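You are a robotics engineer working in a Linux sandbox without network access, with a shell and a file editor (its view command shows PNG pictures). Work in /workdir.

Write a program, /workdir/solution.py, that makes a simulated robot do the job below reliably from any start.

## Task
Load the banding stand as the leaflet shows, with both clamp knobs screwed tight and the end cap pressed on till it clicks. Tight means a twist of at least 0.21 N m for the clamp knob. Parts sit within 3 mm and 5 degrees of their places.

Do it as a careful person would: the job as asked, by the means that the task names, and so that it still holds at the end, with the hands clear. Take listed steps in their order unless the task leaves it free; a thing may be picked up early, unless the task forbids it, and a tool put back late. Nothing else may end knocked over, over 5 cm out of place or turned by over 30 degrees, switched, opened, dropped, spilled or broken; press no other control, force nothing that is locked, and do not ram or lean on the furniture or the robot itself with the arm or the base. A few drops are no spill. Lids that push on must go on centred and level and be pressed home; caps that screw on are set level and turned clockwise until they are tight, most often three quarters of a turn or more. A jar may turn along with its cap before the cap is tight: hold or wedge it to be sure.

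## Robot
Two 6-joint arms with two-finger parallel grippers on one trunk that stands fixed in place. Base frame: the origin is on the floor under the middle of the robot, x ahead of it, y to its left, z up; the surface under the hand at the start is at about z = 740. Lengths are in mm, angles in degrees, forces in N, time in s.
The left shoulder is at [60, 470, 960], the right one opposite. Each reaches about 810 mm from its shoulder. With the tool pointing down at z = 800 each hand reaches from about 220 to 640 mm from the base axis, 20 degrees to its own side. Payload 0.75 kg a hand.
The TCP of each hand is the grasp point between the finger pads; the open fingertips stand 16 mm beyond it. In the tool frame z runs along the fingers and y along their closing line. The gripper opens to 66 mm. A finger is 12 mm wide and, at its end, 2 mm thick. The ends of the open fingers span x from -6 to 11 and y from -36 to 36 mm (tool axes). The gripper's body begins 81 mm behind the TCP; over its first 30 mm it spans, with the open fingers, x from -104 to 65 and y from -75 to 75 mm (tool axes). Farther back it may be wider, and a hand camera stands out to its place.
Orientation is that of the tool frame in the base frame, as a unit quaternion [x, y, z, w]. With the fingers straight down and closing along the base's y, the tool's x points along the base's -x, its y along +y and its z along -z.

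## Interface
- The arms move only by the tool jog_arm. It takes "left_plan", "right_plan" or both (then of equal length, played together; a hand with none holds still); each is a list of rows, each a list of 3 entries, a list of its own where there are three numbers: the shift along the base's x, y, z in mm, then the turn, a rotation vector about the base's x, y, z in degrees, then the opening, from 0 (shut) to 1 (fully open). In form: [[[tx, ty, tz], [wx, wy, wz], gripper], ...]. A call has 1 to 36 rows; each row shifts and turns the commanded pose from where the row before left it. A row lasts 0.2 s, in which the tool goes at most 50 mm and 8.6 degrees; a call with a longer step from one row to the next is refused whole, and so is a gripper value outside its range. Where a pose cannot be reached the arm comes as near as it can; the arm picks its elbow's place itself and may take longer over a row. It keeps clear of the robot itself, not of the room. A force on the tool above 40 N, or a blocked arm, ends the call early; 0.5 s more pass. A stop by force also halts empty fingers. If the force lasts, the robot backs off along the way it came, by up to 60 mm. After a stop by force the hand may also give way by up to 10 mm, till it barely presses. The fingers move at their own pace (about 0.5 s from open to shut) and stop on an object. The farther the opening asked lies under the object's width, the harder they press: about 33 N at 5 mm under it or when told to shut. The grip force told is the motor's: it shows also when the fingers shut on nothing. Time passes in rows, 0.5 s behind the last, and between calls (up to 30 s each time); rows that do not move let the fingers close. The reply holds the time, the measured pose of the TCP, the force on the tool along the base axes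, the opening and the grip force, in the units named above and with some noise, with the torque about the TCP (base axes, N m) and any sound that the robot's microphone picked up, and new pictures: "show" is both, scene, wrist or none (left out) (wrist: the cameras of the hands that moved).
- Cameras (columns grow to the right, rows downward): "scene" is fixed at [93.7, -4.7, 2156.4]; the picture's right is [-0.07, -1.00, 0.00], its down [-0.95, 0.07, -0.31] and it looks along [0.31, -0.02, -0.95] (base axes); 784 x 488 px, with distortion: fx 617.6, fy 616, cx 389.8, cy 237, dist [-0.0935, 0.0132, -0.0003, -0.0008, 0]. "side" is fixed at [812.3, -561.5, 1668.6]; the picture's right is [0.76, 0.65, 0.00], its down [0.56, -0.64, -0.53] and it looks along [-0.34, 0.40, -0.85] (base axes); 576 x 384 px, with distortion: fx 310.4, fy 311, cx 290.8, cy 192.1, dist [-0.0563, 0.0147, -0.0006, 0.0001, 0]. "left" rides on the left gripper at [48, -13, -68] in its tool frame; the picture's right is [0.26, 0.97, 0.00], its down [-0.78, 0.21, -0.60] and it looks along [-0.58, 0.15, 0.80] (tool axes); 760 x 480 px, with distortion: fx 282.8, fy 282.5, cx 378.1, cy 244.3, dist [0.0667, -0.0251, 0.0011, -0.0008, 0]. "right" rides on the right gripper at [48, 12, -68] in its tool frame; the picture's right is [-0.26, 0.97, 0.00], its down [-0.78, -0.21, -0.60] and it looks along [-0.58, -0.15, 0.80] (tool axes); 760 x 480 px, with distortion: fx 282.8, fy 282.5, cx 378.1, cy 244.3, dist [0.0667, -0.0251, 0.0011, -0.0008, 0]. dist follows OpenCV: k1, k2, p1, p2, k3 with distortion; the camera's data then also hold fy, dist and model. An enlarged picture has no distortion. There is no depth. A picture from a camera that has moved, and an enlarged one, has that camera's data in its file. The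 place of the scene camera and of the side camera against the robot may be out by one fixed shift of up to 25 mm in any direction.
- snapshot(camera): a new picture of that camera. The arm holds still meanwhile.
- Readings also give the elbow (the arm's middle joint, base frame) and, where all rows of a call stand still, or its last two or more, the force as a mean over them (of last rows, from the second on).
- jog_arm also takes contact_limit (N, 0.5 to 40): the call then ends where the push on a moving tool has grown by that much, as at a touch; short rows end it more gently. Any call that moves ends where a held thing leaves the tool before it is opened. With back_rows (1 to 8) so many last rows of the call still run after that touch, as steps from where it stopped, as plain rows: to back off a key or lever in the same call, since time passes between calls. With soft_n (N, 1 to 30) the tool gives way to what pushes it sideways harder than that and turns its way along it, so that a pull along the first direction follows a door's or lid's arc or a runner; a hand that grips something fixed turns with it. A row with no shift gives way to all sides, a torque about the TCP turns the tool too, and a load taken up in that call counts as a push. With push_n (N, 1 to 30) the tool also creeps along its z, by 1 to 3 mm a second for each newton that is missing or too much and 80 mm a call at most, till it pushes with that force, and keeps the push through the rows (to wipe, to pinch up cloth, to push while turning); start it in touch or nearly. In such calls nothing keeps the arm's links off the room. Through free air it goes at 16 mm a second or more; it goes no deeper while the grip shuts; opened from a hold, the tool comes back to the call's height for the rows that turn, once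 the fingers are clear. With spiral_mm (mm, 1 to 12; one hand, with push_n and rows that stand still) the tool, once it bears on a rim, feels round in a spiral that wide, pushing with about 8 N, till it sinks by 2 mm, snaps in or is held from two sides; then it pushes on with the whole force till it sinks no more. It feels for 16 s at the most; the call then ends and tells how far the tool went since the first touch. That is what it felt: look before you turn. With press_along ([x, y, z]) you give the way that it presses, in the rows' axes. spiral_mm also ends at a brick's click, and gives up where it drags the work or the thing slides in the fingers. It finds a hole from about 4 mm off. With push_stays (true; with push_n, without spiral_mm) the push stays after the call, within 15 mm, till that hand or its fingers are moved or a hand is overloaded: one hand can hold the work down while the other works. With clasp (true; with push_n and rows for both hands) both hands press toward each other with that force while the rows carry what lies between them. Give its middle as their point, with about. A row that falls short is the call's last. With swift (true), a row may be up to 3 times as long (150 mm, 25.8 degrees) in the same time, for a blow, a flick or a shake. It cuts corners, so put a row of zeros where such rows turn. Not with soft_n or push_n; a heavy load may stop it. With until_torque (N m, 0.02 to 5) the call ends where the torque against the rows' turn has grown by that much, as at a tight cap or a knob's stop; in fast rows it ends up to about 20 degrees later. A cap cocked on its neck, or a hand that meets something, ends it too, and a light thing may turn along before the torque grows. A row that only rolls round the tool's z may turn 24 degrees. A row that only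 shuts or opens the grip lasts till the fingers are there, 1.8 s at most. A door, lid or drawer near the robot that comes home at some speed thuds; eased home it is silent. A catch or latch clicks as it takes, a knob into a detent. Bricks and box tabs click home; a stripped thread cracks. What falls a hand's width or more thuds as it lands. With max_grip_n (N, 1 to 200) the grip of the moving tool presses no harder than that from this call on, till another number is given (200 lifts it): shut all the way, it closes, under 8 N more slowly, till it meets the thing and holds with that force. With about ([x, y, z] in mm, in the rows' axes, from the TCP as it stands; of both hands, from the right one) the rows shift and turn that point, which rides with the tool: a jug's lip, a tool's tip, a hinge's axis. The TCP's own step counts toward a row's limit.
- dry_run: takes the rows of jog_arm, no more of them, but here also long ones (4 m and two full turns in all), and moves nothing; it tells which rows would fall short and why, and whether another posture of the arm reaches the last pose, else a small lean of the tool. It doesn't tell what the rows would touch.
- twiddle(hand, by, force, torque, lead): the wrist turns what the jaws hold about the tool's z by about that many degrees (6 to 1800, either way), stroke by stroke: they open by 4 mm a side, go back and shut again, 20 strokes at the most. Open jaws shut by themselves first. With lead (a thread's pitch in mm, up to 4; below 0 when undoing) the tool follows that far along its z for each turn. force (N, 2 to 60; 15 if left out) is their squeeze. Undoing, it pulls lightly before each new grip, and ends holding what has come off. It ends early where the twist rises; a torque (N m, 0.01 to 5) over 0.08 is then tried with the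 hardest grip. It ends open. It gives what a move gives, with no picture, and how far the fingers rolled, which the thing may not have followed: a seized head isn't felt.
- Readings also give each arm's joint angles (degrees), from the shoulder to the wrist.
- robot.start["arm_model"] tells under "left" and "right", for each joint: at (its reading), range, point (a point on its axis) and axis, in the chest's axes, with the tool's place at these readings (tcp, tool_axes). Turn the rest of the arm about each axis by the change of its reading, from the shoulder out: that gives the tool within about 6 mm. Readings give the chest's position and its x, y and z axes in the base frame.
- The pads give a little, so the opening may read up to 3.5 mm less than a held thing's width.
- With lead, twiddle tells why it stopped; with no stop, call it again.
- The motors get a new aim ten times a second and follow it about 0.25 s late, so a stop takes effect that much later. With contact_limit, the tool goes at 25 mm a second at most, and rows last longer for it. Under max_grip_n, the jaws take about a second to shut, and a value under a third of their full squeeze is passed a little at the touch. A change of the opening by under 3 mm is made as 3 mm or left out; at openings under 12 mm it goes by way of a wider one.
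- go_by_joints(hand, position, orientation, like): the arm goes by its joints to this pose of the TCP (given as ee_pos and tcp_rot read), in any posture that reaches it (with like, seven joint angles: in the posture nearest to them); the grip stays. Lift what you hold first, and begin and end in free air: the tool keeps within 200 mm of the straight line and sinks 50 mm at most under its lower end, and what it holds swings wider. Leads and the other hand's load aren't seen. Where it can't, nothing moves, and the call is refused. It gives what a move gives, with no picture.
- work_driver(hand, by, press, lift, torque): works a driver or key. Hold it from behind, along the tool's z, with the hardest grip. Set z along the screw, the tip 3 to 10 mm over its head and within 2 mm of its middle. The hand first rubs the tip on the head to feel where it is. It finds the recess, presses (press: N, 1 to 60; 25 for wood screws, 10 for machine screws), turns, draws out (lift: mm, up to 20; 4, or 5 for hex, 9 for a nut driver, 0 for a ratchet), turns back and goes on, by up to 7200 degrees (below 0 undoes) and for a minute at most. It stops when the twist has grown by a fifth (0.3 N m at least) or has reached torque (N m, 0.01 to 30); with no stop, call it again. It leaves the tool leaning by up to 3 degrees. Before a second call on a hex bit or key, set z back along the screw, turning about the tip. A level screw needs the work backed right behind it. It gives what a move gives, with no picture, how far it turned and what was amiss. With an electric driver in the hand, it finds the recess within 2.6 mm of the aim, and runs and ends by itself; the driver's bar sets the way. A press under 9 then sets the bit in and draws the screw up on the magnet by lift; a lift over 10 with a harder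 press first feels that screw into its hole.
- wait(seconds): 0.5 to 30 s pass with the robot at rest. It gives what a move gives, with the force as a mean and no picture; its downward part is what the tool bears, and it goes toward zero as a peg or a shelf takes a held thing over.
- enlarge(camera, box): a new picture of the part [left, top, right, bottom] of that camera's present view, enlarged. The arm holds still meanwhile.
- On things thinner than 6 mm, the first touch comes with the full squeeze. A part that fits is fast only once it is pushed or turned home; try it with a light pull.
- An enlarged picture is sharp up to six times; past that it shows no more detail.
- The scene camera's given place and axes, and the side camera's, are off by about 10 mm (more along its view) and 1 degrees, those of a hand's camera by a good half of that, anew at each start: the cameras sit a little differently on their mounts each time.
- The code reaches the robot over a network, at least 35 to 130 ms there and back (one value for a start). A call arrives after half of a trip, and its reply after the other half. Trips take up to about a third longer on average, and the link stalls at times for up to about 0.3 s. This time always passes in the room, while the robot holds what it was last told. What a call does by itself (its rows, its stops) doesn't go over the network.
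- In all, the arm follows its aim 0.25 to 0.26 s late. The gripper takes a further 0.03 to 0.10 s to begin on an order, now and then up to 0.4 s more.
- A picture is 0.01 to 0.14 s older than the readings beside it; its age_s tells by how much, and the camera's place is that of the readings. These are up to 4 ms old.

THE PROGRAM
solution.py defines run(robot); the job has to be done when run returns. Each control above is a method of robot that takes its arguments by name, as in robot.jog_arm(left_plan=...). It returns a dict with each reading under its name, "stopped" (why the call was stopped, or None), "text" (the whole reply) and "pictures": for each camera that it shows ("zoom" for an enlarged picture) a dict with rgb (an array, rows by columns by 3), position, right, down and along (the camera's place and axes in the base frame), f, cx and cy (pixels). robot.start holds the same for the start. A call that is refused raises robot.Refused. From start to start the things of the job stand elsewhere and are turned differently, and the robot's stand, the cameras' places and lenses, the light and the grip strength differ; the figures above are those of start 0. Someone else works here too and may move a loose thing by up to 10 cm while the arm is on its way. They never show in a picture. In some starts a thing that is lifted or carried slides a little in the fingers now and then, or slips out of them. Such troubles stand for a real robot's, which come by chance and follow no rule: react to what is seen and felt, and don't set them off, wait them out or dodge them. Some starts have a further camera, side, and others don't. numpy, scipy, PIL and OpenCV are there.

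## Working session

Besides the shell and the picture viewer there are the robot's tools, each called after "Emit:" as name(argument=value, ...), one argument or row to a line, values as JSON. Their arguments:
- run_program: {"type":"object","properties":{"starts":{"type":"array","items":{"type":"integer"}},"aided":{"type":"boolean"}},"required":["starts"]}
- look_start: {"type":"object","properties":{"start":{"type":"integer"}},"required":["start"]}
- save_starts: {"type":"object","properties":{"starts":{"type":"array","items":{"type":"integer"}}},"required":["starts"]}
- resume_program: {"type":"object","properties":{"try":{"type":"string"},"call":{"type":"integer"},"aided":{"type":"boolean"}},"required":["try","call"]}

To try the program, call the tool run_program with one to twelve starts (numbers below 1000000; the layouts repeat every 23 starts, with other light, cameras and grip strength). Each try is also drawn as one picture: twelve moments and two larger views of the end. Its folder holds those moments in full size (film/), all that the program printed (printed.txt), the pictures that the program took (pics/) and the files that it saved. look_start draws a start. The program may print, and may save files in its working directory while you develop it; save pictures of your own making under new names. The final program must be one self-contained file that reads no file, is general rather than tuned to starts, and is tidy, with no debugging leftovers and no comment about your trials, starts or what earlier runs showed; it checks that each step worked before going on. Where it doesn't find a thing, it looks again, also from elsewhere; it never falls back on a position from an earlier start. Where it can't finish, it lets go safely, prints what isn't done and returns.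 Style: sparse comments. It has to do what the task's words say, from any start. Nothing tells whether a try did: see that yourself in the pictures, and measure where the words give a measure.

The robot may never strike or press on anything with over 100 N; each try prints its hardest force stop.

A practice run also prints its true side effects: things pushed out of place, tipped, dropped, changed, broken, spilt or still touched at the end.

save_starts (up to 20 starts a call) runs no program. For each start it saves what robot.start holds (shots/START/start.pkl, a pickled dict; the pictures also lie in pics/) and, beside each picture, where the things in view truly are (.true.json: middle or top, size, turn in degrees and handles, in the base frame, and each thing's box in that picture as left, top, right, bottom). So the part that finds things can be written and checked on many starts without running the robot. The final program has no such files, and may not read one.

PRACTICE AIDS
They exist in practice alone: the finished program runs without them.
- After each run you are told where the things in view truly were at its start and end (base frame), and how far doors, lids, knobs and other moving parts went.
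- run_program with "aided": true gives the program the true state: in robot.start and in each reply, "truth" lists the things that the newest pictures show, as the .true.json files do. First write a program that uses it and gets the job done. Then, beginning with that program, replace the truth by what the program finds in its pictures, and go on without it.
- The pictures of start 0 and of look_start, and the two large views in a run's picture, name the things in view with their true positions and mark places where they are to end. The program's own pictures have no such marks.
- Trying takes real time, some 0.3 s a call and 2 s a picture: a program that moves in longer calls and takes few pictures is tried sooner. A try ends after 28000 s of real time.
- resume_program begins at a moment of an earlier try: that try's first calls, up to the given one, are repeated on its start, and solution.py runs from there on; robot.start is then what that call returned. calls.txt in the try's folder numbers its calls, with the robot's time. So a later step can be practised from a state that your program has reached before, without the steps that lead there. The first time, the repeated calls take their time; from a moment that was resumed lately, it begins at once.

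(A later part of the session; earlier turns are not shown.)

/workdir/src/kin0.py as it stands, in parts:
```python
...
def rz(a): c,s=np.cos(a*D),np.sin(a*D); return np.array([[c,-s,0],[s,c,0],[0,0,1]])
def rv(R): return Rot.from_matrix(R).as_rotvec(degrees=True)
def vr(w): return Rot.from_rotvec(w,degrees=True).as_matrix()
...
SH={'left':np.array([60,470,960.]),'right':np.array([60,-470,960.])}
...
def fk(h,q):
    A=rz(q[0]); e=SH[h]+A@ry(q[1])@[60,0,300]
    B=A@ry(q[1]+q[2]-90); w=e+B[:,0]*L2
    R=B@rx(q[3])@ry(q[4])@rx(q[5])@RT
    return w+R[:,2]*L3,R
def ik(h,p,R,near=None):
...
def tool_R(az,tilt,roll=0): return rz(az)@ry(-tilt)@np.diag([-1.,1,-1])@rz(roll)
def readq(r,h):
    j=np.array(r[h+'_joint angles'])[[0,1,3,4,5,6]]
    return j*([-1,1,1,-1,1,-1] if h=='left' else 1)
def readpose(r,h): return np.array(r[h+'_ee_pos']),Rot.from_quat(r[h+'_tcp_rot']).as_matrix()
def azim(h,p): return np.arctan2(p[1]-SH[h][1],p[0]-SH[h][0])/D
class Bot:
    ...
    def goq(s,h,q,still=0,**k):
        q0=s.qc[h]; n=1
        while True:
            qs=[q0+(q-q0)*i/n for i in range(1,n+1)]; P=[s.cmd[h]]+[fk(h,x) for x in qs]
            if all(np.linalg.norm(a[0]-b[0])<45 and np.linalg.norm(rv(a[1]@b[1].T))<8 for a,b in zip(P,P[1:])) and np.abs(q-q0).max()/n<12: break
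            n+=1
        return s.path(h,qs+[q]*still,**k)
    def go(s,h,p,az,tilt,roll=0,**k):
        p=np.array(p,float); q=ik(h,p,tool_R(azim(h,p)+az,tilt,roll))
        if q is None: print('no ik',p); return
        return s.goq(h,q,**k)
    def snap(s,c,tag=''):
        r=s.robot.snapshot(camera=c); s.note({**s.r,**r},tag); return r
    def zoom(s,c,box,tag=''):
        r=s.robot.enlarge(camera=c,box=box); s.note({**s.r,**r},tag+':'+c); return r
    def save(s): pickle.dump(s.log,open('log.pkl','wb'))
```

```bash
cd /workdir; ls runs; df -h . | tail -1; d=$(ls -d runs/* | tail -1); cat $d/printed.txt | cut -c1-160 | head -42
```

```text
002_start0
003_start1
004_start1
004_start2
004_start7
/dev/vda        252G  1.7G   80G   3% /
[ 0.15 -0.21  0.1 ] [-0.07  0.09  0.02] [-62.65  30.14  47.52   0.02 103.36 -62.3 ]
[0.3  0.11 0.05] [-0.03  0.07 -0.01] [29.31  3.09 86.15 -0.01 91.69 29.2 ]
taken
right [ 10.55   7.94 102.47  22.83  51.53 156.83] [ 0.45  0.36 -0.87 -1.83  2.37  1.37]
right [ 42.92  12.65 101.97 -15.07  49.63  57.97] [-0.02 -0.45  0.43 -0.13 -0.23  0.23]
right [ 29.17  22.82  72.29  15.2   70.18 -32.14] [ 0.03 -0.22  0.71  0.3  -0.08  0.14]
right [ 31.67  29.21  72.97   4.96  65.   -77.91] [-0.57  0.29 -0.57  1.34  1.6  -0.49]
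right [ 11.57   0.69 103.18  -4.03  60.86  -3.22] [ 0.03  0.91 -0.38  0.73  0.44 -0.58]
right [ 36.65  37.87  53.26   0.12  88.69 -18.95] [ 0.15 -0.17  0.54  0.38 -0.09 -0.05]
right [ 25.69 -20.09 130.45 -19.89  45.22 -91.98] [-0.49  1.19 -1.55  2.29  2.08 -2.42]
right [ 47.55  41.56  45.79   0.15  92.3  -68.55] [-0.05  0.84 -1.09  0.75  1.4  -0.25]
right [44.68 37.35 58.55  0.4  80.67 10.57] [-0.08  1.55  0.15  0.5  -0.07 -0.47]
right [  7.    -1.38 112.64  -2.8   50.99 157.04] [ 0.7   1.58 -1.54 -0.9   2.11  0.96]
right [27.38 35.94 52.51 -0.05 77.73 28.81] [-0.08 -0.54  1.49  0.05 -1.03 -0.01]
right [21.19 13.79 87.68 -2.67 82.57 -9.94] [-0.29  1.11 -0.08  0.87 -0.27 -0.16]
right [ -3.73  16.77 100.73  32.54  38.63  78.98] [ 0.43 -0.07 -1.13 -2.54  0.87  2.42]
right [  2.24 -11.19 116.36   6.23  64.8  -58.17] [-0.84  1.09 -1.16  1.27  1.3  -0.93]
right [ 6.3  19.06 86.85  0.64 64.18 39.52] [-0.   -0.56  0.75 -0.14 -0.08 -0.02]
right [ 34.91 -12.16 123.69 -20.11  54.65 -87.99] [-0.71  0.96 -1.59  1.71  2.15 -1.71]
right [ 34.06  18.82  81.42 -20.98  59.9    5.6 ] [-0.26 -0.12  0.28  0.98 -0.1  -1.  ]
right [ 36.75  19.47  75.45   0.15  83.44 -30.89] [-0.45  0.33 -0.55  0.65  0.56 -0.51]
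right [38.37 47.95 40.22 -5.31 76.33 35.38] [-0.07 -0.75  1.88  0.11 -0.93  0.02]
right [26.02 18.43 91.19 -5.46 43.94 24.1 ] [ 0.08  1.27  0.41 -0.04 -0.24  0.3 ]
right [ 29.34  30.56  68.12   5.22  53.55 -46.44] [-0.44  0.24 -0.12  1.18  0.85 -1.16]
right [  6.88   5.69 109.33   4.82  57.38  68.71] [ 0.42  0.71 -0.33 -0.72  0.22  0.59]
right [46.05 14.64 95.76  0.54 67.33  7.62] [-0.15 -0.64  0.94  0.26 -0.03 -0.02]
right [ 4.63  8.47 94.06 -0.59 75.4  52.03] [ 0.27  0.93  0.64 -0.41 -0.3   0.37]
right [  24.99   39.44   51.24    2.75   86.12 -135.89] [-0.19  1.76 -2.94  0.05  3.18  0.09]
right [  3.48  15.34  91.78  27.85  52.83 -33.45] [-0.18  1.46 -0.38  0.65  0.77 -0.75]
right [ 34.42  38.83  57.96   6.56  61.94 -50.81] [-0.42  0.67 -0.66  1.24  1.16 -0.89]
right [ 9.08  8.06 97.76 -0.14 75.43  1.65] [-0.08  0.94 -0.46  0.54  0.17 -0.15]
right [ 25.07  28.97  72.   -10.81  61.48   1.62] [-0.07  0.13  0.3   1.01  0.32 -0.72]
right [28.42 14.93 83.16 -7.95 72.09 63.65] [ 0.18  1.47 -0.66 -0.55  0.41  0.15]
left [-40.96  23.6   82.37  -1.82  79.82 -48.32] [ 0.16 -1.5   1.43 -0.18  0.08  0.42]
left [-32.36  21.18  79.14  16.65  52.31 -70.23] [-0.04  0.72  1.46 -0.45 -0.41  0.23]
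left [-55.93  27.91  64.33   2.55  75.68 -45.66] [ 0.03 -0.71  0.97 -0.35 -0.18  0.36]
left [-36.03  31.53  60.62  -0.79  75.04  90.47] [ 0.13  1.17 -2.42 -0.31  3.66 -0.07]
left [-36.88   0.91 113.47   6.74  55.14  17.93] [ 0.68  0.59 -1.07 -1.84  2.16  2.17]
left [ -5.75 -18.49 127.93  -1.32  43.97  13.07] [ 0.85  0.49 -1.23 -2.08  1.83  2.43]
left [ -9.13  16.11  94.08   3.8   63.54 -82.17] [ 0.13 -1.21  1.52  0.2  -0.64  0.17]
left [-11.47  17.8   90.07  -5.47  42.99 -30.7 ] [ 0.47 -0.8   1.23 -0.83  0.11  0.6 ]
left [-11.03   6.97  99.64  -9.96  49.    -5.14] [ 0.53  0.93 -0.64 -1.44  0.9   1.44]
```

```bash
cd /workdir; cat > src/vis0.py <<'E'
import cv2
class Cam:
    def __init__(s,pic):
        s.rgb=pic['rgb']; s.c=np.array(pic['position'],float)
        u,_,vt=np.linalg.svd(np.array([pic['right'],pic['down'],pic['along']],float).T); s.R=u@vt
        s.fx=pic['f']; s.fy=pic.get('fy',pic['f']); s.cx=pic['cx']; s.cy=pic['cy']; s.k=np.array(pic.get('dist',[0]*5),float)
    def proj(s,P,R=None,c=None):
        X=(np.asarray(P,float)-(s.c if c is None else c))@(s.R if R is None else R)
        z=np.maximum(X[...,2],1e-3); x=np.clip(X[...,0]/z,-1.8,1.8); y=np.clip(X[...,1]/z,-1.8,1.8); r2=np.minimum(x*x+y*y,2.9); k=s.k
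        g=1+r2*(k[0]+r2*(k[1]+r2*k[4]))
        return np.stack([s.fx*(x*g+2*k[2]*x*y+k[3]*(r2+2*x*x))+s.cx,s.fy*(y*g+k[2]*(r2+2*y*y)+2*k[3]*x*y)+s.cy],-1)
    def ray(s,uv):
        uv=np.asarray(uv,float); xd=(uv[...,0]-s.cx)/s.fx; yd=(uv[...,1]-s.cy)/s.fy; x,y=xd,yd; k=s.k
        for _ in range(12):
            r2=x*x+y*y; g=1+r2*(k[0]+r2*(k[1]+r2*k[4]))
            x,y=(xd-2*k[2]*x*y-k[3]*(r2+2*x*x))/g,(yd-k[2]*(r2+2*y*y)-2*k[3]*x*y)/g
        d=np.stack([x,y,np.ones_like(x)],-1)@s.R.T
        return d/np.linalg.norm(d,axis=-1,keepdims=True)
    def hit(s,uv,z):
        d=s.ray(uv); return s.c+d*((z-s.c[2])/d[...,2])[...,None]
E
cat > /tmp/a.py <<'E'
exec(open('src/kin0.py').read()); exec(open('src/vis0.py').read())
from PIL import Image
L=pickle.load(open('runs/004_start1/log.pkl','rb'))
print(L[5]['truth'][0])
for s in (1,2,7):
    L=pickle.load(open(f'runs/004_start{s}/log.pkl','rb'))
    for h in SH:
        E=np.array([np.r_[readpose(e,h)[0]-e['cmd'][h][0],rv(readpose(e,h)[1]@e['cmd'][h][1].T)] for e in L if e['tag']=='cal:'+h])
        print(s,h,E.mean(0),E.std(0))
        C=np.array([np.r_[readpose(e,h)[1].T@(Cam(e['pictures'][h]).c-readpose(e,h)[0]),rv(readpose(e,h)[1].T@Cam(e['pictures'][h]).R)] for e in L if e['tag']=='cal:'+h])
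        print('   cam',C.mean(0),C.std(0))
        F=np.array([np.r_[fk(h,readq(e,h))[0]-readpose(e,h)[0],rv(readpose(e,h)[1]@fk(h,readq(e,h))[1].T)] for e in L if e['tag']=='cal:'+h])
        print('   fk',F.mean(0),F.std(0))
ims=[]
for s in (1,2,7):
    L=pickle.load(open(f'runs/004_start{s}/log.pkl','rb'))
    for h in SH:
        for e in [e for e in L if e['tag']=='cal:'+h][4:5]:
            c=Cam(e['pictures'][h]); im=c.rgb.copy()
            for t in e['truth']:
                u=c.proj(t['centre']); cv2.circle(im,tuple(int(x) for x in u),4,(255,0,255),-1)
            ims.append(im)
Image.fromarray(np.vstack([np.hstack(ims[i:i+2]) for i in (0,2,4)])).save('v/a.png')
E
python3 /tmp/a.py
```

```text
{'name': 'stand base', 'centre': [516.0, -26.0, 813.0], 'size': [300.0, 110.0, 146.0], 'yaw': -93.0, 'tilt': 0, 'foot_top_z': [740.0, 885.0]}
1 left [-2.26  1.38 -2.78  0.01  1.03 -0.16] [2.18 1.49 4.53 0.56 0.9  0.37]
   cam [ 47.98 -12.46 -67.21 -31.2  -23.98  72.38] [0.14 0.14 0.19 0.08 0.06 0.04]
   fk [ 0.32 -0.18 -0.18 -0.02 -0.02  0.05] [0.21 0.3  0.33 0.07 0.04 0.08]
1 right [-1.01 -0.96 -3.84 -0.15  0.94 -0.03] [2.01 1.32 4.12 0.56 0.66 0.28]
   cam [ 47.19  12.61 -69.07 -25.71 -33.36 100.7 ] [0.18 0.17 0.17 0.05 0.08 0.05]
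   fk [ 0.35  0.2  -0.13  0.   -0.02 -0.06] [0.22 0.24 0.33 0.05 0.07 0.06]
2 left [-1.82  0.42 -1.78  0.02  0.92 -0.14] [1.57 1.04 4.   0.61 0.85 0.34]
   cam [ 48.03 -12.4  -67.18 -31.16 -23.98  72.46] [0.16 0.17 0.18 0.05 0.05 0.06]
   fk [ 0.35 -0.12 -0.06 -0.   -0.02  0.05] [0.23 0.28 0.3  0.06 0.07 0.06]
2 right [-1.21 -0.37 -2.37 -0.06  1.14  0.08] [1.76 1.59 3.86 0.56 0.61 0.31]
   cam [ 47.18  12.62 -69.07 -25.69 -33.37 100.82] [0.13 0.15 0.16 0.06 0.05 0.05]
   fk [ 0.33  0.18 -0.08  0.   -0.02 -0.03] [0.17 0.26 0.31 0.06 0.06 0.06]
7 left [-2.28  1.47 -0.77 -0.09  1.06 -0.18] [1.91 1.71 3.99 0.61 0.95 0.38]
   cam [ 48.07 -12.43 -67.14 -31.17 -24.01  72.46] [0.16 0.16 0.14 0.06 0.05 0.05]
   fk [ 0.24 -0.16 -0.16 -0.02 -0.02  0.05] [0.23 0.3  0.3  0.06 0.08 0.07]
7 right [-1.2  -0.34 -3.22 -0.11  1.02  0.03] [1.76 1.36 4.27 0.56 0.66 0.27]
   cam [ 47.15  12.65 -69.04 -25.68 -33.4  100.8 ] [0.17 0.16 0.16 0.07 0.05 0.05]
   fk [ 0.37  0.19 -0.15  0.01 -0.01 -0.06] [0.22 0.3  0.32 0.06 0.07 0.06]
```

View /workdir/v/a.png

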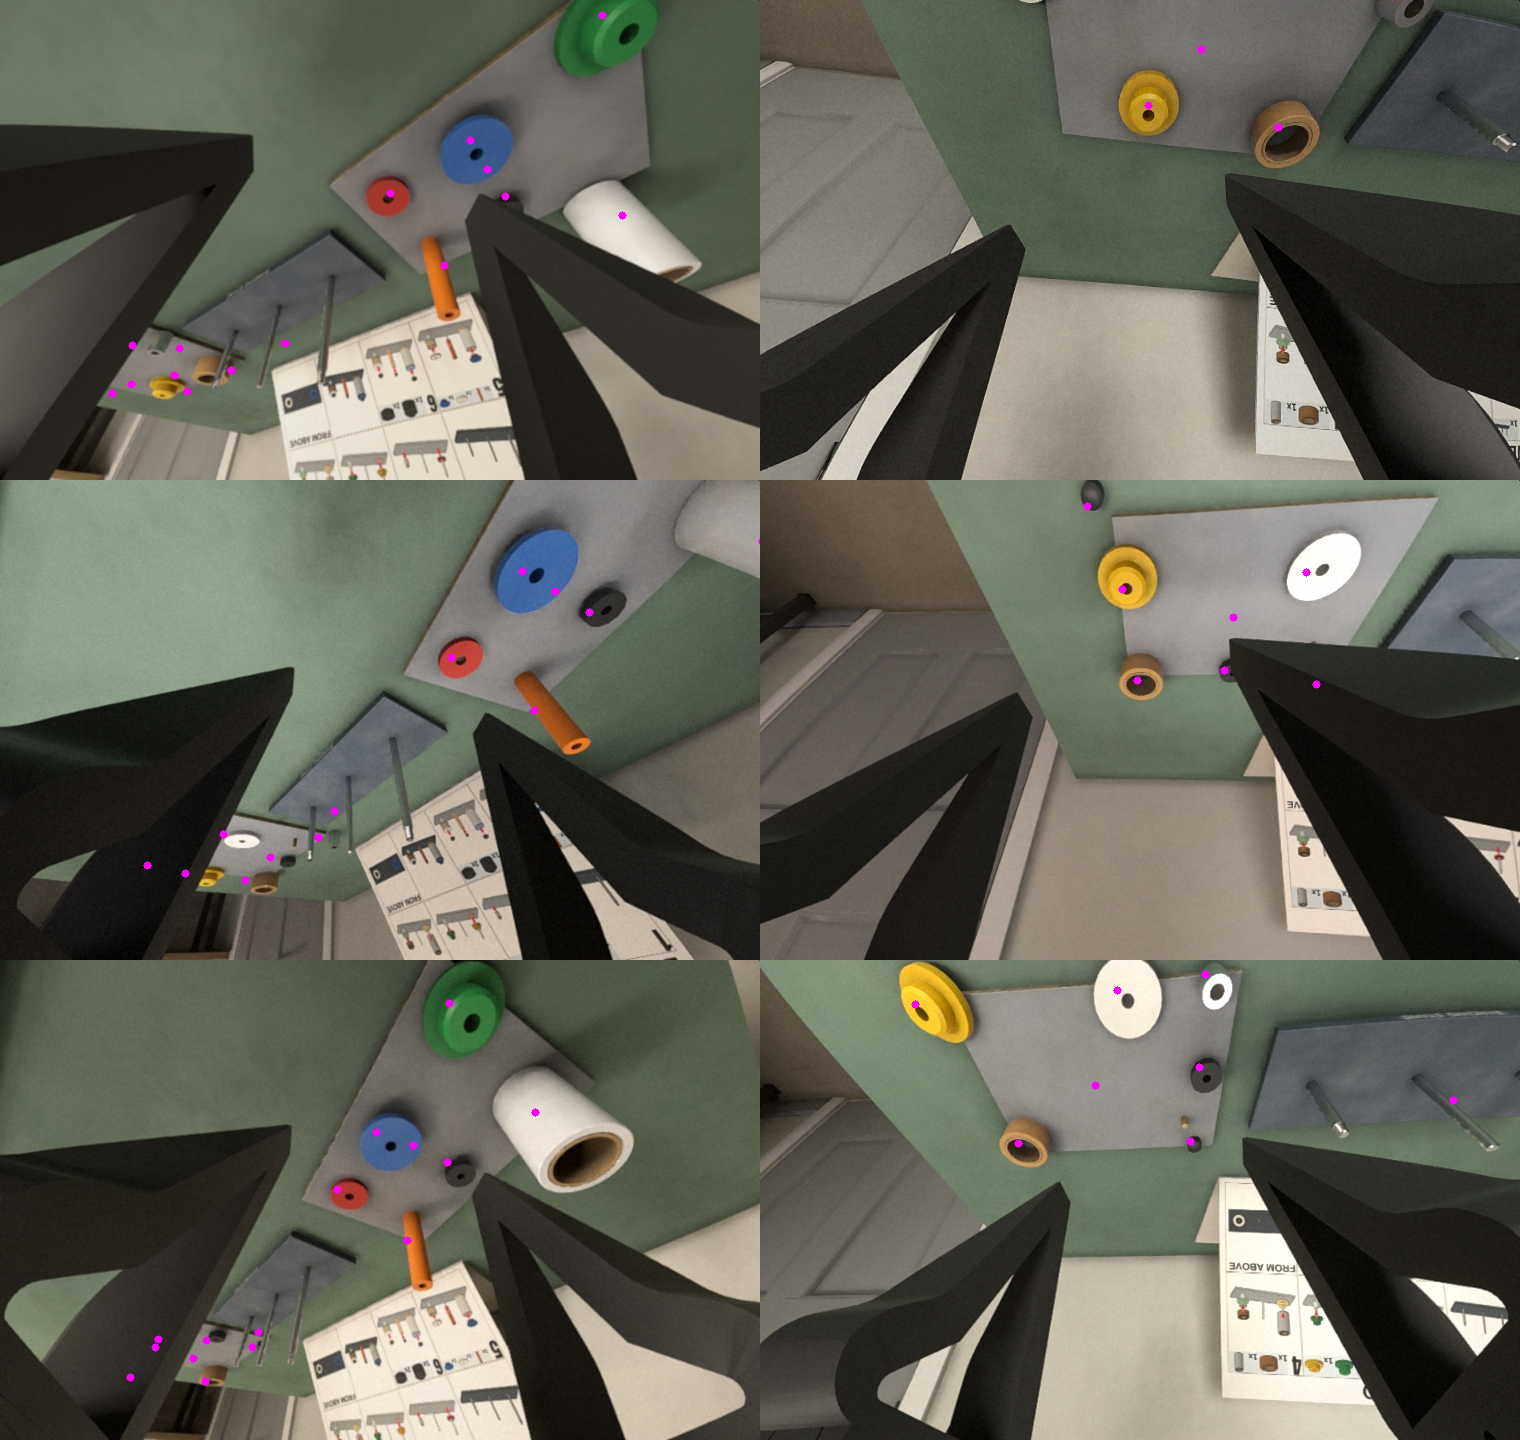

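```bash
cd /workdir; cat > /tmp/a.py <<'E'
exec(open('src/kin0.py').read()); exec(open('src/vis0.py').read())
from scipy.optimize import least_squares
import matplotlib
E
python3 /tmp/a.py 2>&1 | tail -1; cat > /tmp/a.py <<'E'
exec(open('src/kin0.py').read()); exec(open('src/vis0.py').read())
from scipy.optimize import least_squares
for s in (1,2,7):
    L=pickle.load(open(f'runs/004_start{s}/log.pkl','rb'))
    for h in SH:
        I=[i for i,e in enumerate(L) if e['tag']=='cal:'+h]
        def res(x):
            out=[]
            for i in I:
                e=L[i]; p,R=e['cmd'][h]; q=ik(h,p+x[:3],R@vr(x[3:6]),e['qc'][h])
                if q is None: q=e['qc'][h]
                sg=np.sign(e['qc'][h]-L[i-1]['qc'][h])
                qm=readq(e,h)
                p1,R1=fk(h,qm); 
                r=np.hypot(*(p1-SH[h])[:2])/500
                out.append(qm-q+sg*x[6:12]-np.array([0,x[12]*r+x[15],x[13]*np.cos((qm[1]+qm[2]-90)*D),0,x[14],0]))
            return np.ravel(out)
        o=least_squares(lambda x:np.r_[res(x),x[12:]*0.3],np.zeros(16),loss='soft_l1',f_scale=.2)
        print(s,h,o.x,'\n    ',res(o.x).reshape(-1,6).std(0),'start rot',rv(readpose(L[0],h)[1].T@np.diag([-1.,1,-1])))
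E
python3 /tmp/a.py
```

```text
ModuleNotFoundError: No module named 'matplotlib'
1 left [-0.24  0.83  9.55  0.95 -0.56 -0.02  0.05  0.74  0.42  0.09  0.08  0.14  1.19  0.73 -0.39 -0.03] 
     [0.18 0.39 0.51 0.13 0.28 0.23] start rot [ 0.8  -0.46 -0.23]
1 right [ 1.87 -0.19  6.   -0.25 -0.94  0.07  0.03  0.75  0.37  0.18  0.15  0.15  1.35  0.7  -0.03 -0.47] 
     [0.17 0.33 0.47 0.14 0.26 0.22] start rot [-0.23 -0.92  0.23]
2 left [ 0.45 -0.71  8.83  0.82 -0.75  0.08 -0.01  0.67  0.38  0.12  0.25  0.2   1.07  0.6  -0.11 -0.05] 
     [0.12 0.2  0.3  0.18 0.27 0.17] start rot [ 0.69 -0.69 -0.23]
2 right [ 0.14  0.07  7.77 -0.69 -0.66 -0.04  0.11  0.73  0.33  0.1   0.11  0.15  1.23  0.31 -0.01 -0.04] 
     [0.15 0.2  0.26 0.15 0.21 0.21] start rot [-0.57 -0.69  0.34]
7 left [-1.34  0.85 10.04  1.15 -0.5   0.04  0.07  0.73  0.49  0.14  0.12  0.14  0.82  0.24 -0.04  0.48] 
     [0.17 0.24 0.27 0.13 0.25 0.25] start rot [ 0.92 -0.46 -0.34]
7 right [-0.31 -0.11  6.93 -0.46 -0.88 -0.02  0.09  0.75  0.34  0.18  0.13  0.1   1.41  0.09  0.1  -0.05] 
     [0.15 0.21 0.33 0.18 0.26 0.19] start rot [-0.46 -0.8   0.11]
```

```bash
cd /workdir; cat >> src/kin0.py <<'E'
CAMR={'left':vr([-31.17,-23.99,72.43]),'right':vr([-25.69,-33.38,100.77])}
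CAMP={'left':np.array([48,-12.4,-67.2]),'right':np.array([47.2,12.6,-69.05])}
E
cat > src/exp3.py <<'E'
def zoom_at(b,h,P,half,tag):
    pic=b.snap(h,'full:'+h)['pictures'][h]; c=Cam(pic); u=c.proj(P)
    w=half*c.fx/((np.array(P)-c.c)@c.R[:,2]); w=max(w,40)
    box=[int(max(0,u[0]-w*1.58)),int(max(0,u[1]-w)),int(min(759,u[0]+w*1.58)),int(min(479,u[1]+w))]
    try: b.zoom(h,box,tag)
    except robot_.Refused as e: pass
def run(robot):
    global robot_; robot_=robot
    b=Bot(robot)
    T={}
    for t in robot.start['truth']: T.setdefault(t['name'],[]).append(np.array(t['centre']))
    for h in SH:
        b.go(h,[300,SH[h][1]*.7,1000],0,-25)
        for g in (1,.7,.4,.15,0):
            b.g[h]=g; b.goq(h,b.qc[h],still=4,show='wrist',tag='fing:'+h)
        b.g[h]=1
    # side view of the right gripper
    b.go('right',[400,-60,900],-40,0)
    for roll,g in ((0,1),(45,1),(90,1),(135,1),(0,0.3),(-45,.3),(-90,.3)):
        b.g['right']=g
        b.go('right',[400,-60,900],-50,0,roll,still=3)
        p=np.array([380,110,990.]); q=ik('left',p,tool_R(-80,52,0))
        b.goq('left',q,still=2,show='wrist',tag='grip')
    b.g['right']=1
    b.go('left',[300,300,1000],0,0); b.go('right',[300,-300,1000],0,0)
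    for name,Ps in T.items():
        if name in('hub board','stand base'): continue
        for P in Ps:
            h='left' if P[1]>0 else 'right'
            az=azim(h,P)
            for tilt,back,z in ((0,70,890),(15,150,880)):
                p=P+rz(az)@[-back+40,0,0]; p[2]=z
                if b.go(h,p,0,tilt,still=1) is None: continue
                zoom_at(b,h,P,65 if name in('guide roller','bundling film reel') else 42,'part:'+name)
    b.save()
E
cat src/kin0.py src/vis0.py src/exp3.py > solution.py
```

```text
(no output)
```

Emit:
run_program(
  starts=[7],
  aided=true,
)

```text
start 7: the program ran to its end; ended at 113 s after 102 calls; force stops 0; side effects: none; picture: runs/005_start7/film.png
truly, at the start (base frame, mm): stand base middle [532.0, -124.0, 813.0], turned -83.0 degrees; brake disc middle [466.0, 129.0, 752.0], turned -74.0 degrees; yellow hub middle [491.0, -587.0, 759.0], turned 62.0 degrees; bundling film reel middle [502.0, 327.0, 798.0], turned -74.0 degrees; blue hub middle [441.0, 215.0, 760.0], turned -74.0 degrees; guide roller middle [552.0, 154.0, 798.0], turned -74.0 degrees; spacer sleeve middle [461.0, -347.0, 763.0], turned -114.0 degrees; green hub middle [404.0, 320.0, 764.0], turned -139.0 degrees; paper band roll middle [633.0, -544.0, 763.0], turned -80.0 degrees; keeper disc middle [476.0, -417.0, 752.0], turned -161.0 degrees; clamp knob middle [527.0, 241.0, 755.0], turned 106.0 degrees; clamp knob middle [536.0, -336.0, 755.0], turned -130.0 degrees; end cap middle [628.0, -329.0, 755.0], turned 48.0 degrees; hub board middle [559.0, -443.0, 753.0], turned -83.0 degrees; hub board middle [484.0, 228.0, 753.0], turned -74.0 degrees
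truly, at the end (base frame, mm): stand base middle [532.0, -124.0, 813.0], turned -83.0 degrees; brake disc middle [466.0, 129.0, 752.0], turned -74.0 degrees; yellow hub middle [491.0, -587.0, 759.0], turned 62.0 degrees; bundling film reel middle [502.0, 327.0, 798.0], turned -74.0 degrees; blue hub middle [441.0, 215.0, 760.0], turned -74.0 degrees; guide roller middle [552.0, 154.0, 798.0], turned -74.0 degrees; spacer sleeve middle [461.0, -347.0, 763.0], turned -114.0 degrees; green hub middle [404.0, 320.0, 764.0], turned -139.0 degrees; paper band roll middle [633.0, -544.0, 763.0], turned -80.0 degrees; keeper disc middle [476.0, -417.0, 752.0], turned -161.0 degrees; clamp knob middle [527.0, 241.0, 755.0], turned 106.0 degrees; clamp knob middle [536.0, -336.0, 755.0], turned -130.0 degrees; end cap middle [628.0, -329.0, 755.0], turned 48.0 degrees; hub board middle [559.0, -443.0, 753.0], turned -83.0 degrees; hub board middle [484.0, 228.0, 753.0], turned -74.0 degrees; leaflet middle [792.0, -66.0, 873.0], turned -90.0 degrees
```

```bash
cd /workdir; cat > mont.py <<'E'
import sys,pickle,numpy as np,cv2
from PIL import Image
def mont(ims,cols,out,scale=1):
    ims=[cv2.resize(i,None,fx=scale,fy=scale,interpolation=cv2.INTER_AREA) if scale!=1 else i for i in ims]
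    w=max(i.shape[1] for i in ims);h=max(i.shape[0] for i in ims)
    M=np.zeros((h*((len(ims)+cols-1)//cols),w*cols,3),np.uint8)
    for k,i in enumerate(ims): M[k//cols*h:k//cols*h+i.shape[0],k%cols*w:k%cols*w+i.shape[1]]=i
    Image.fromarray(M).save(out)
if __name__=='__main__':
    L=pickle.load(open(sys.argv[1]+'/log.pkl','rb'))
    ims=[p['rgb'] for e in L if e['tag'].startswith(sys.argv[2]) for p in e['pictures'].values()]
    print(len(ims))
    ims=eval('ims['+sys.argv[3]+']')
    g=float(sys.argv[7]) if len(sys.argv)>7 else 1
    ims=[(255*(i/255.)**g).astype(np.uint8) for i in ims]
    mont(ims,int(sys.argv[4]),sys.argv[6],float(sys.argv[5]))
E
python3 mont.py runs/005_start7 grip 0:6 2 1 v/a.png 0.6;  python3 mont.py runs/005_start7 part 0:24 4 .55 v/b.png 0.8
```

```text
7
24
```

View /workdir/v/a.png

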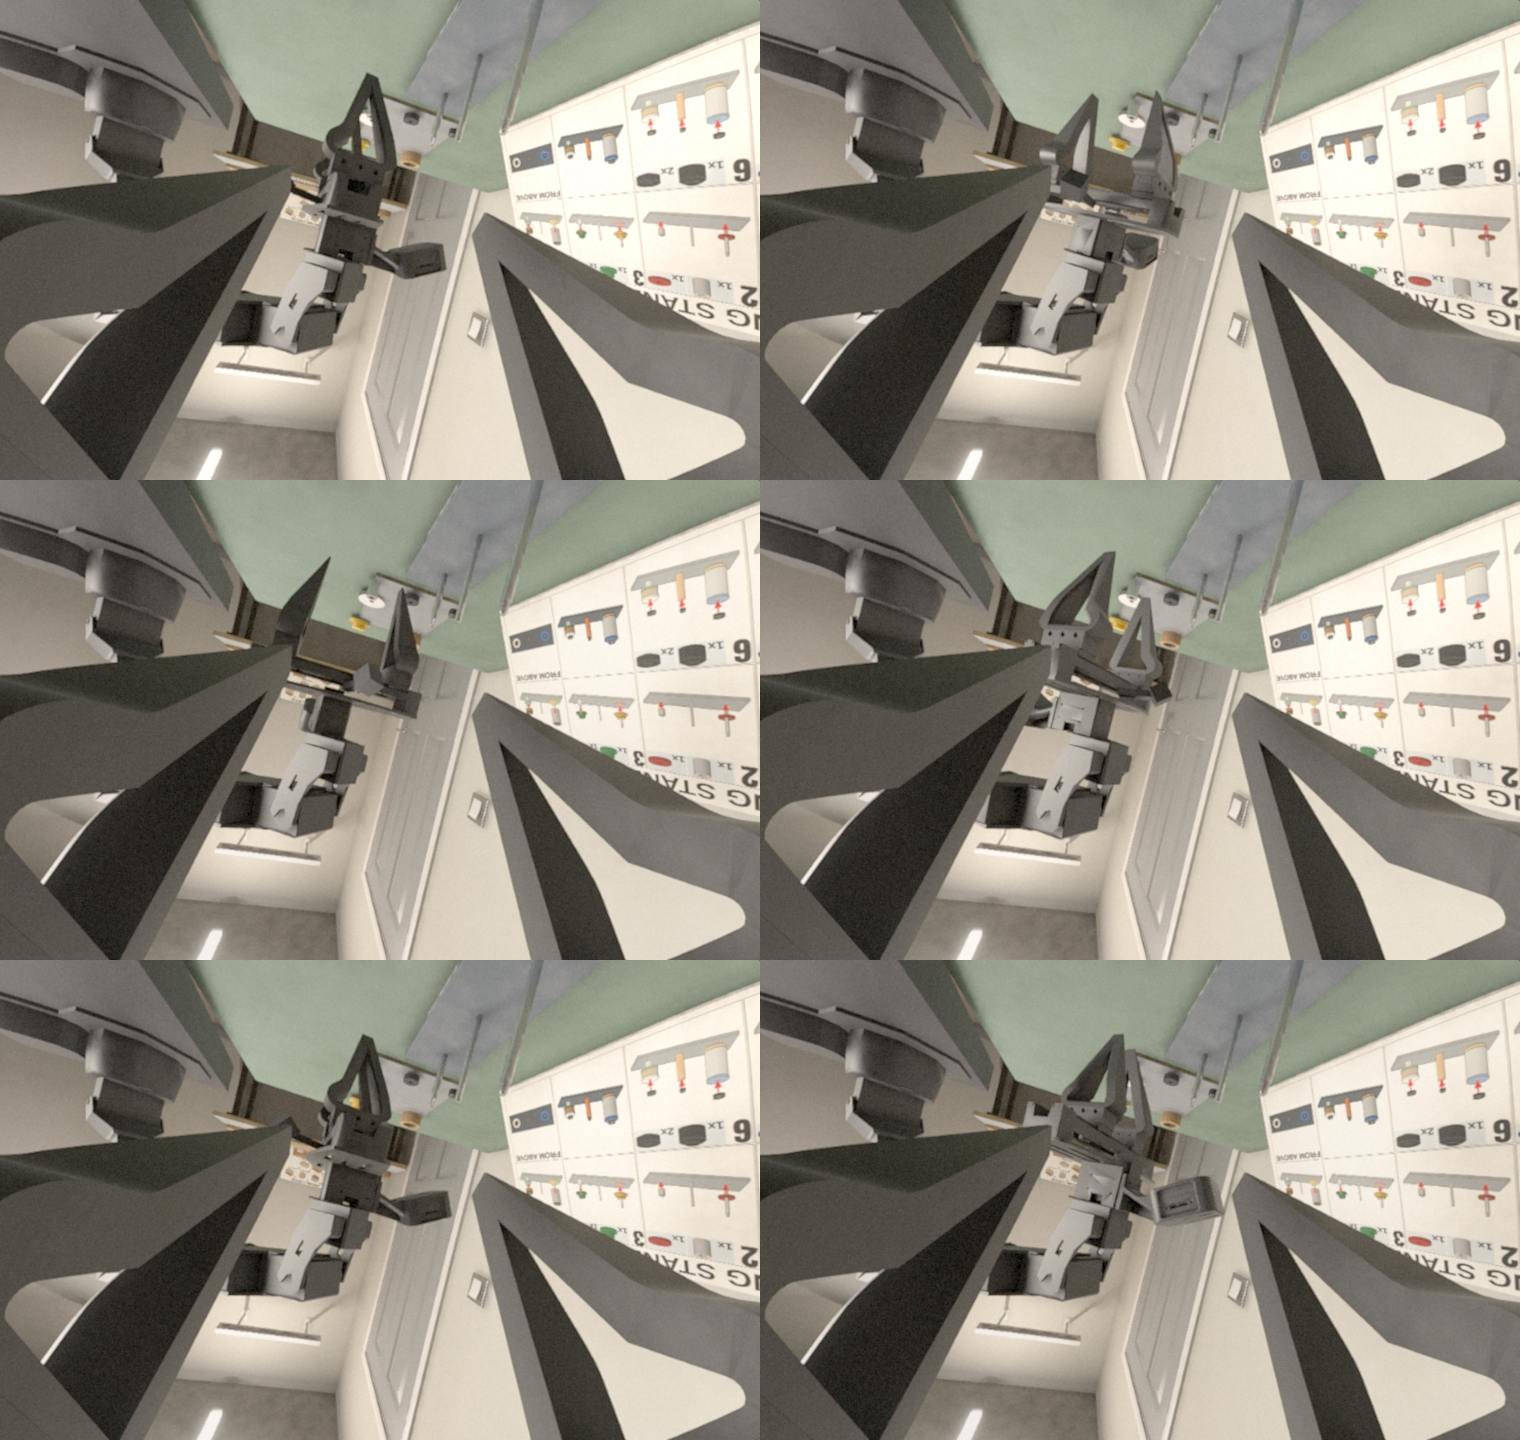

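View /workdir/v/b.png

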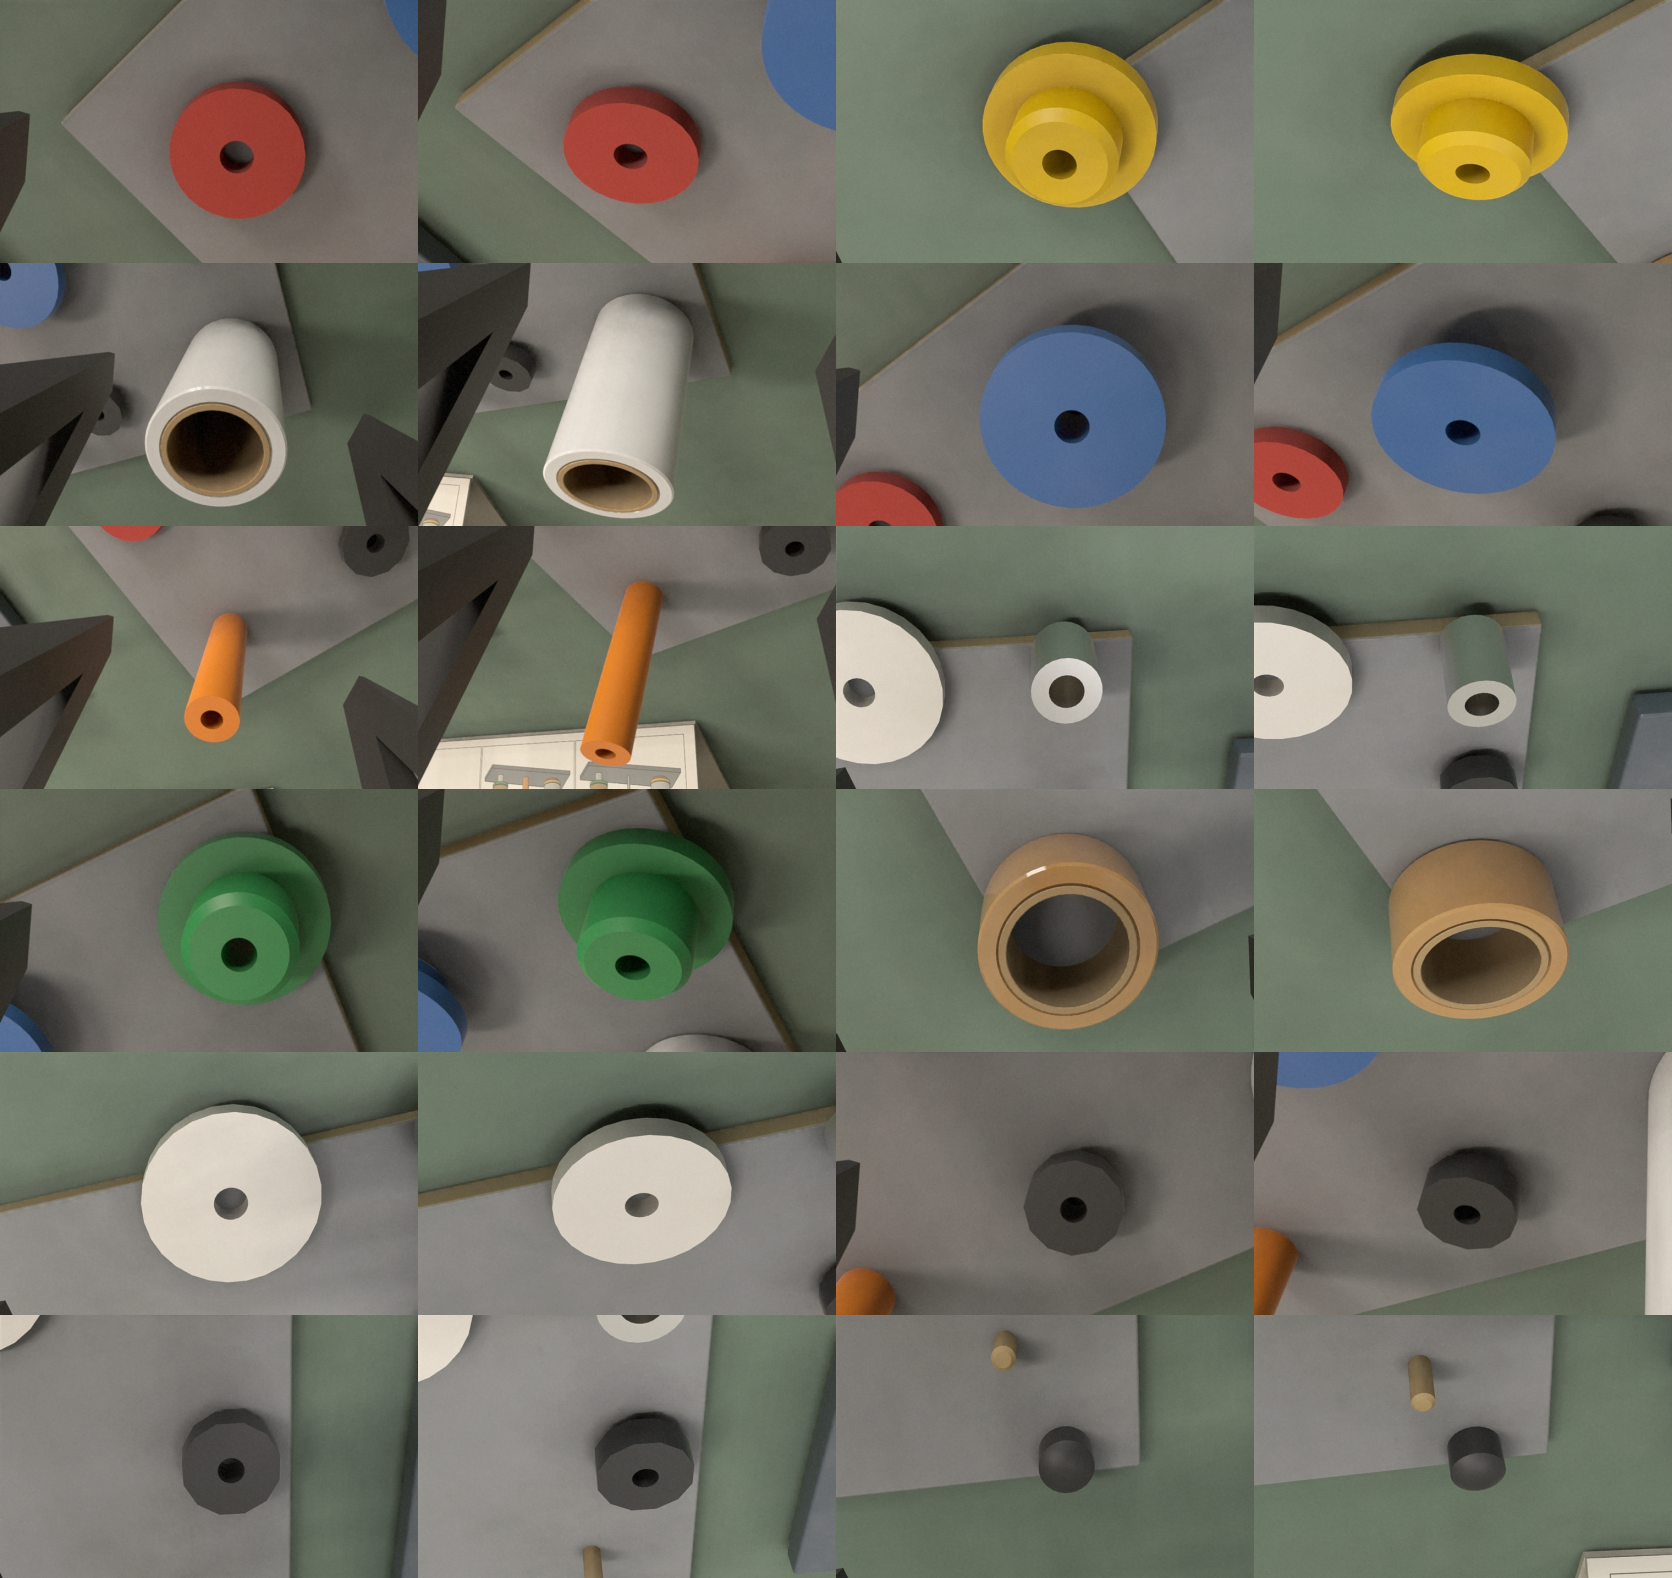

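```bash
cd /workdir; python3 mont.py runs/005_start7 fing:right 0:4 2 1 v/a.png 0.5; python3 - <<'E'
import pickle,cv2,numpy as np
from PIL import Image
L=pickle.load(open('runs/005_start7/log.pkl','rb'))
print([(e['left_width'],e['right_width']) for e in L if e['tag'].startswith('fing')])
g=[e for e in L if e['tag']=='grip']
a=g[0]['pictures']['left']['rgb'][60:300,270:460]; b=g[2]['pictures']['left']['rgb'][60:300,250:440]
im=np.hstack([a,b]); im=(255*(im/255.)**.55).astype(np.uint8)
Image.fromarray(cv2.resize(im,None,fx=3.5,fy=3.5,interpolation=cv2.INTER_CUBIC)).save('v/b.png')
E
```

```text
5
[(65.9, 65.9), (46.1, 65.9), (26.0, 65.9), (9.9, 65.9), (0.0, 65.9), (0.0, 65.9), (0.0, 46.1), (0.0, 26.0), (0.0, 9.9), (0.0, 0.0)]
```

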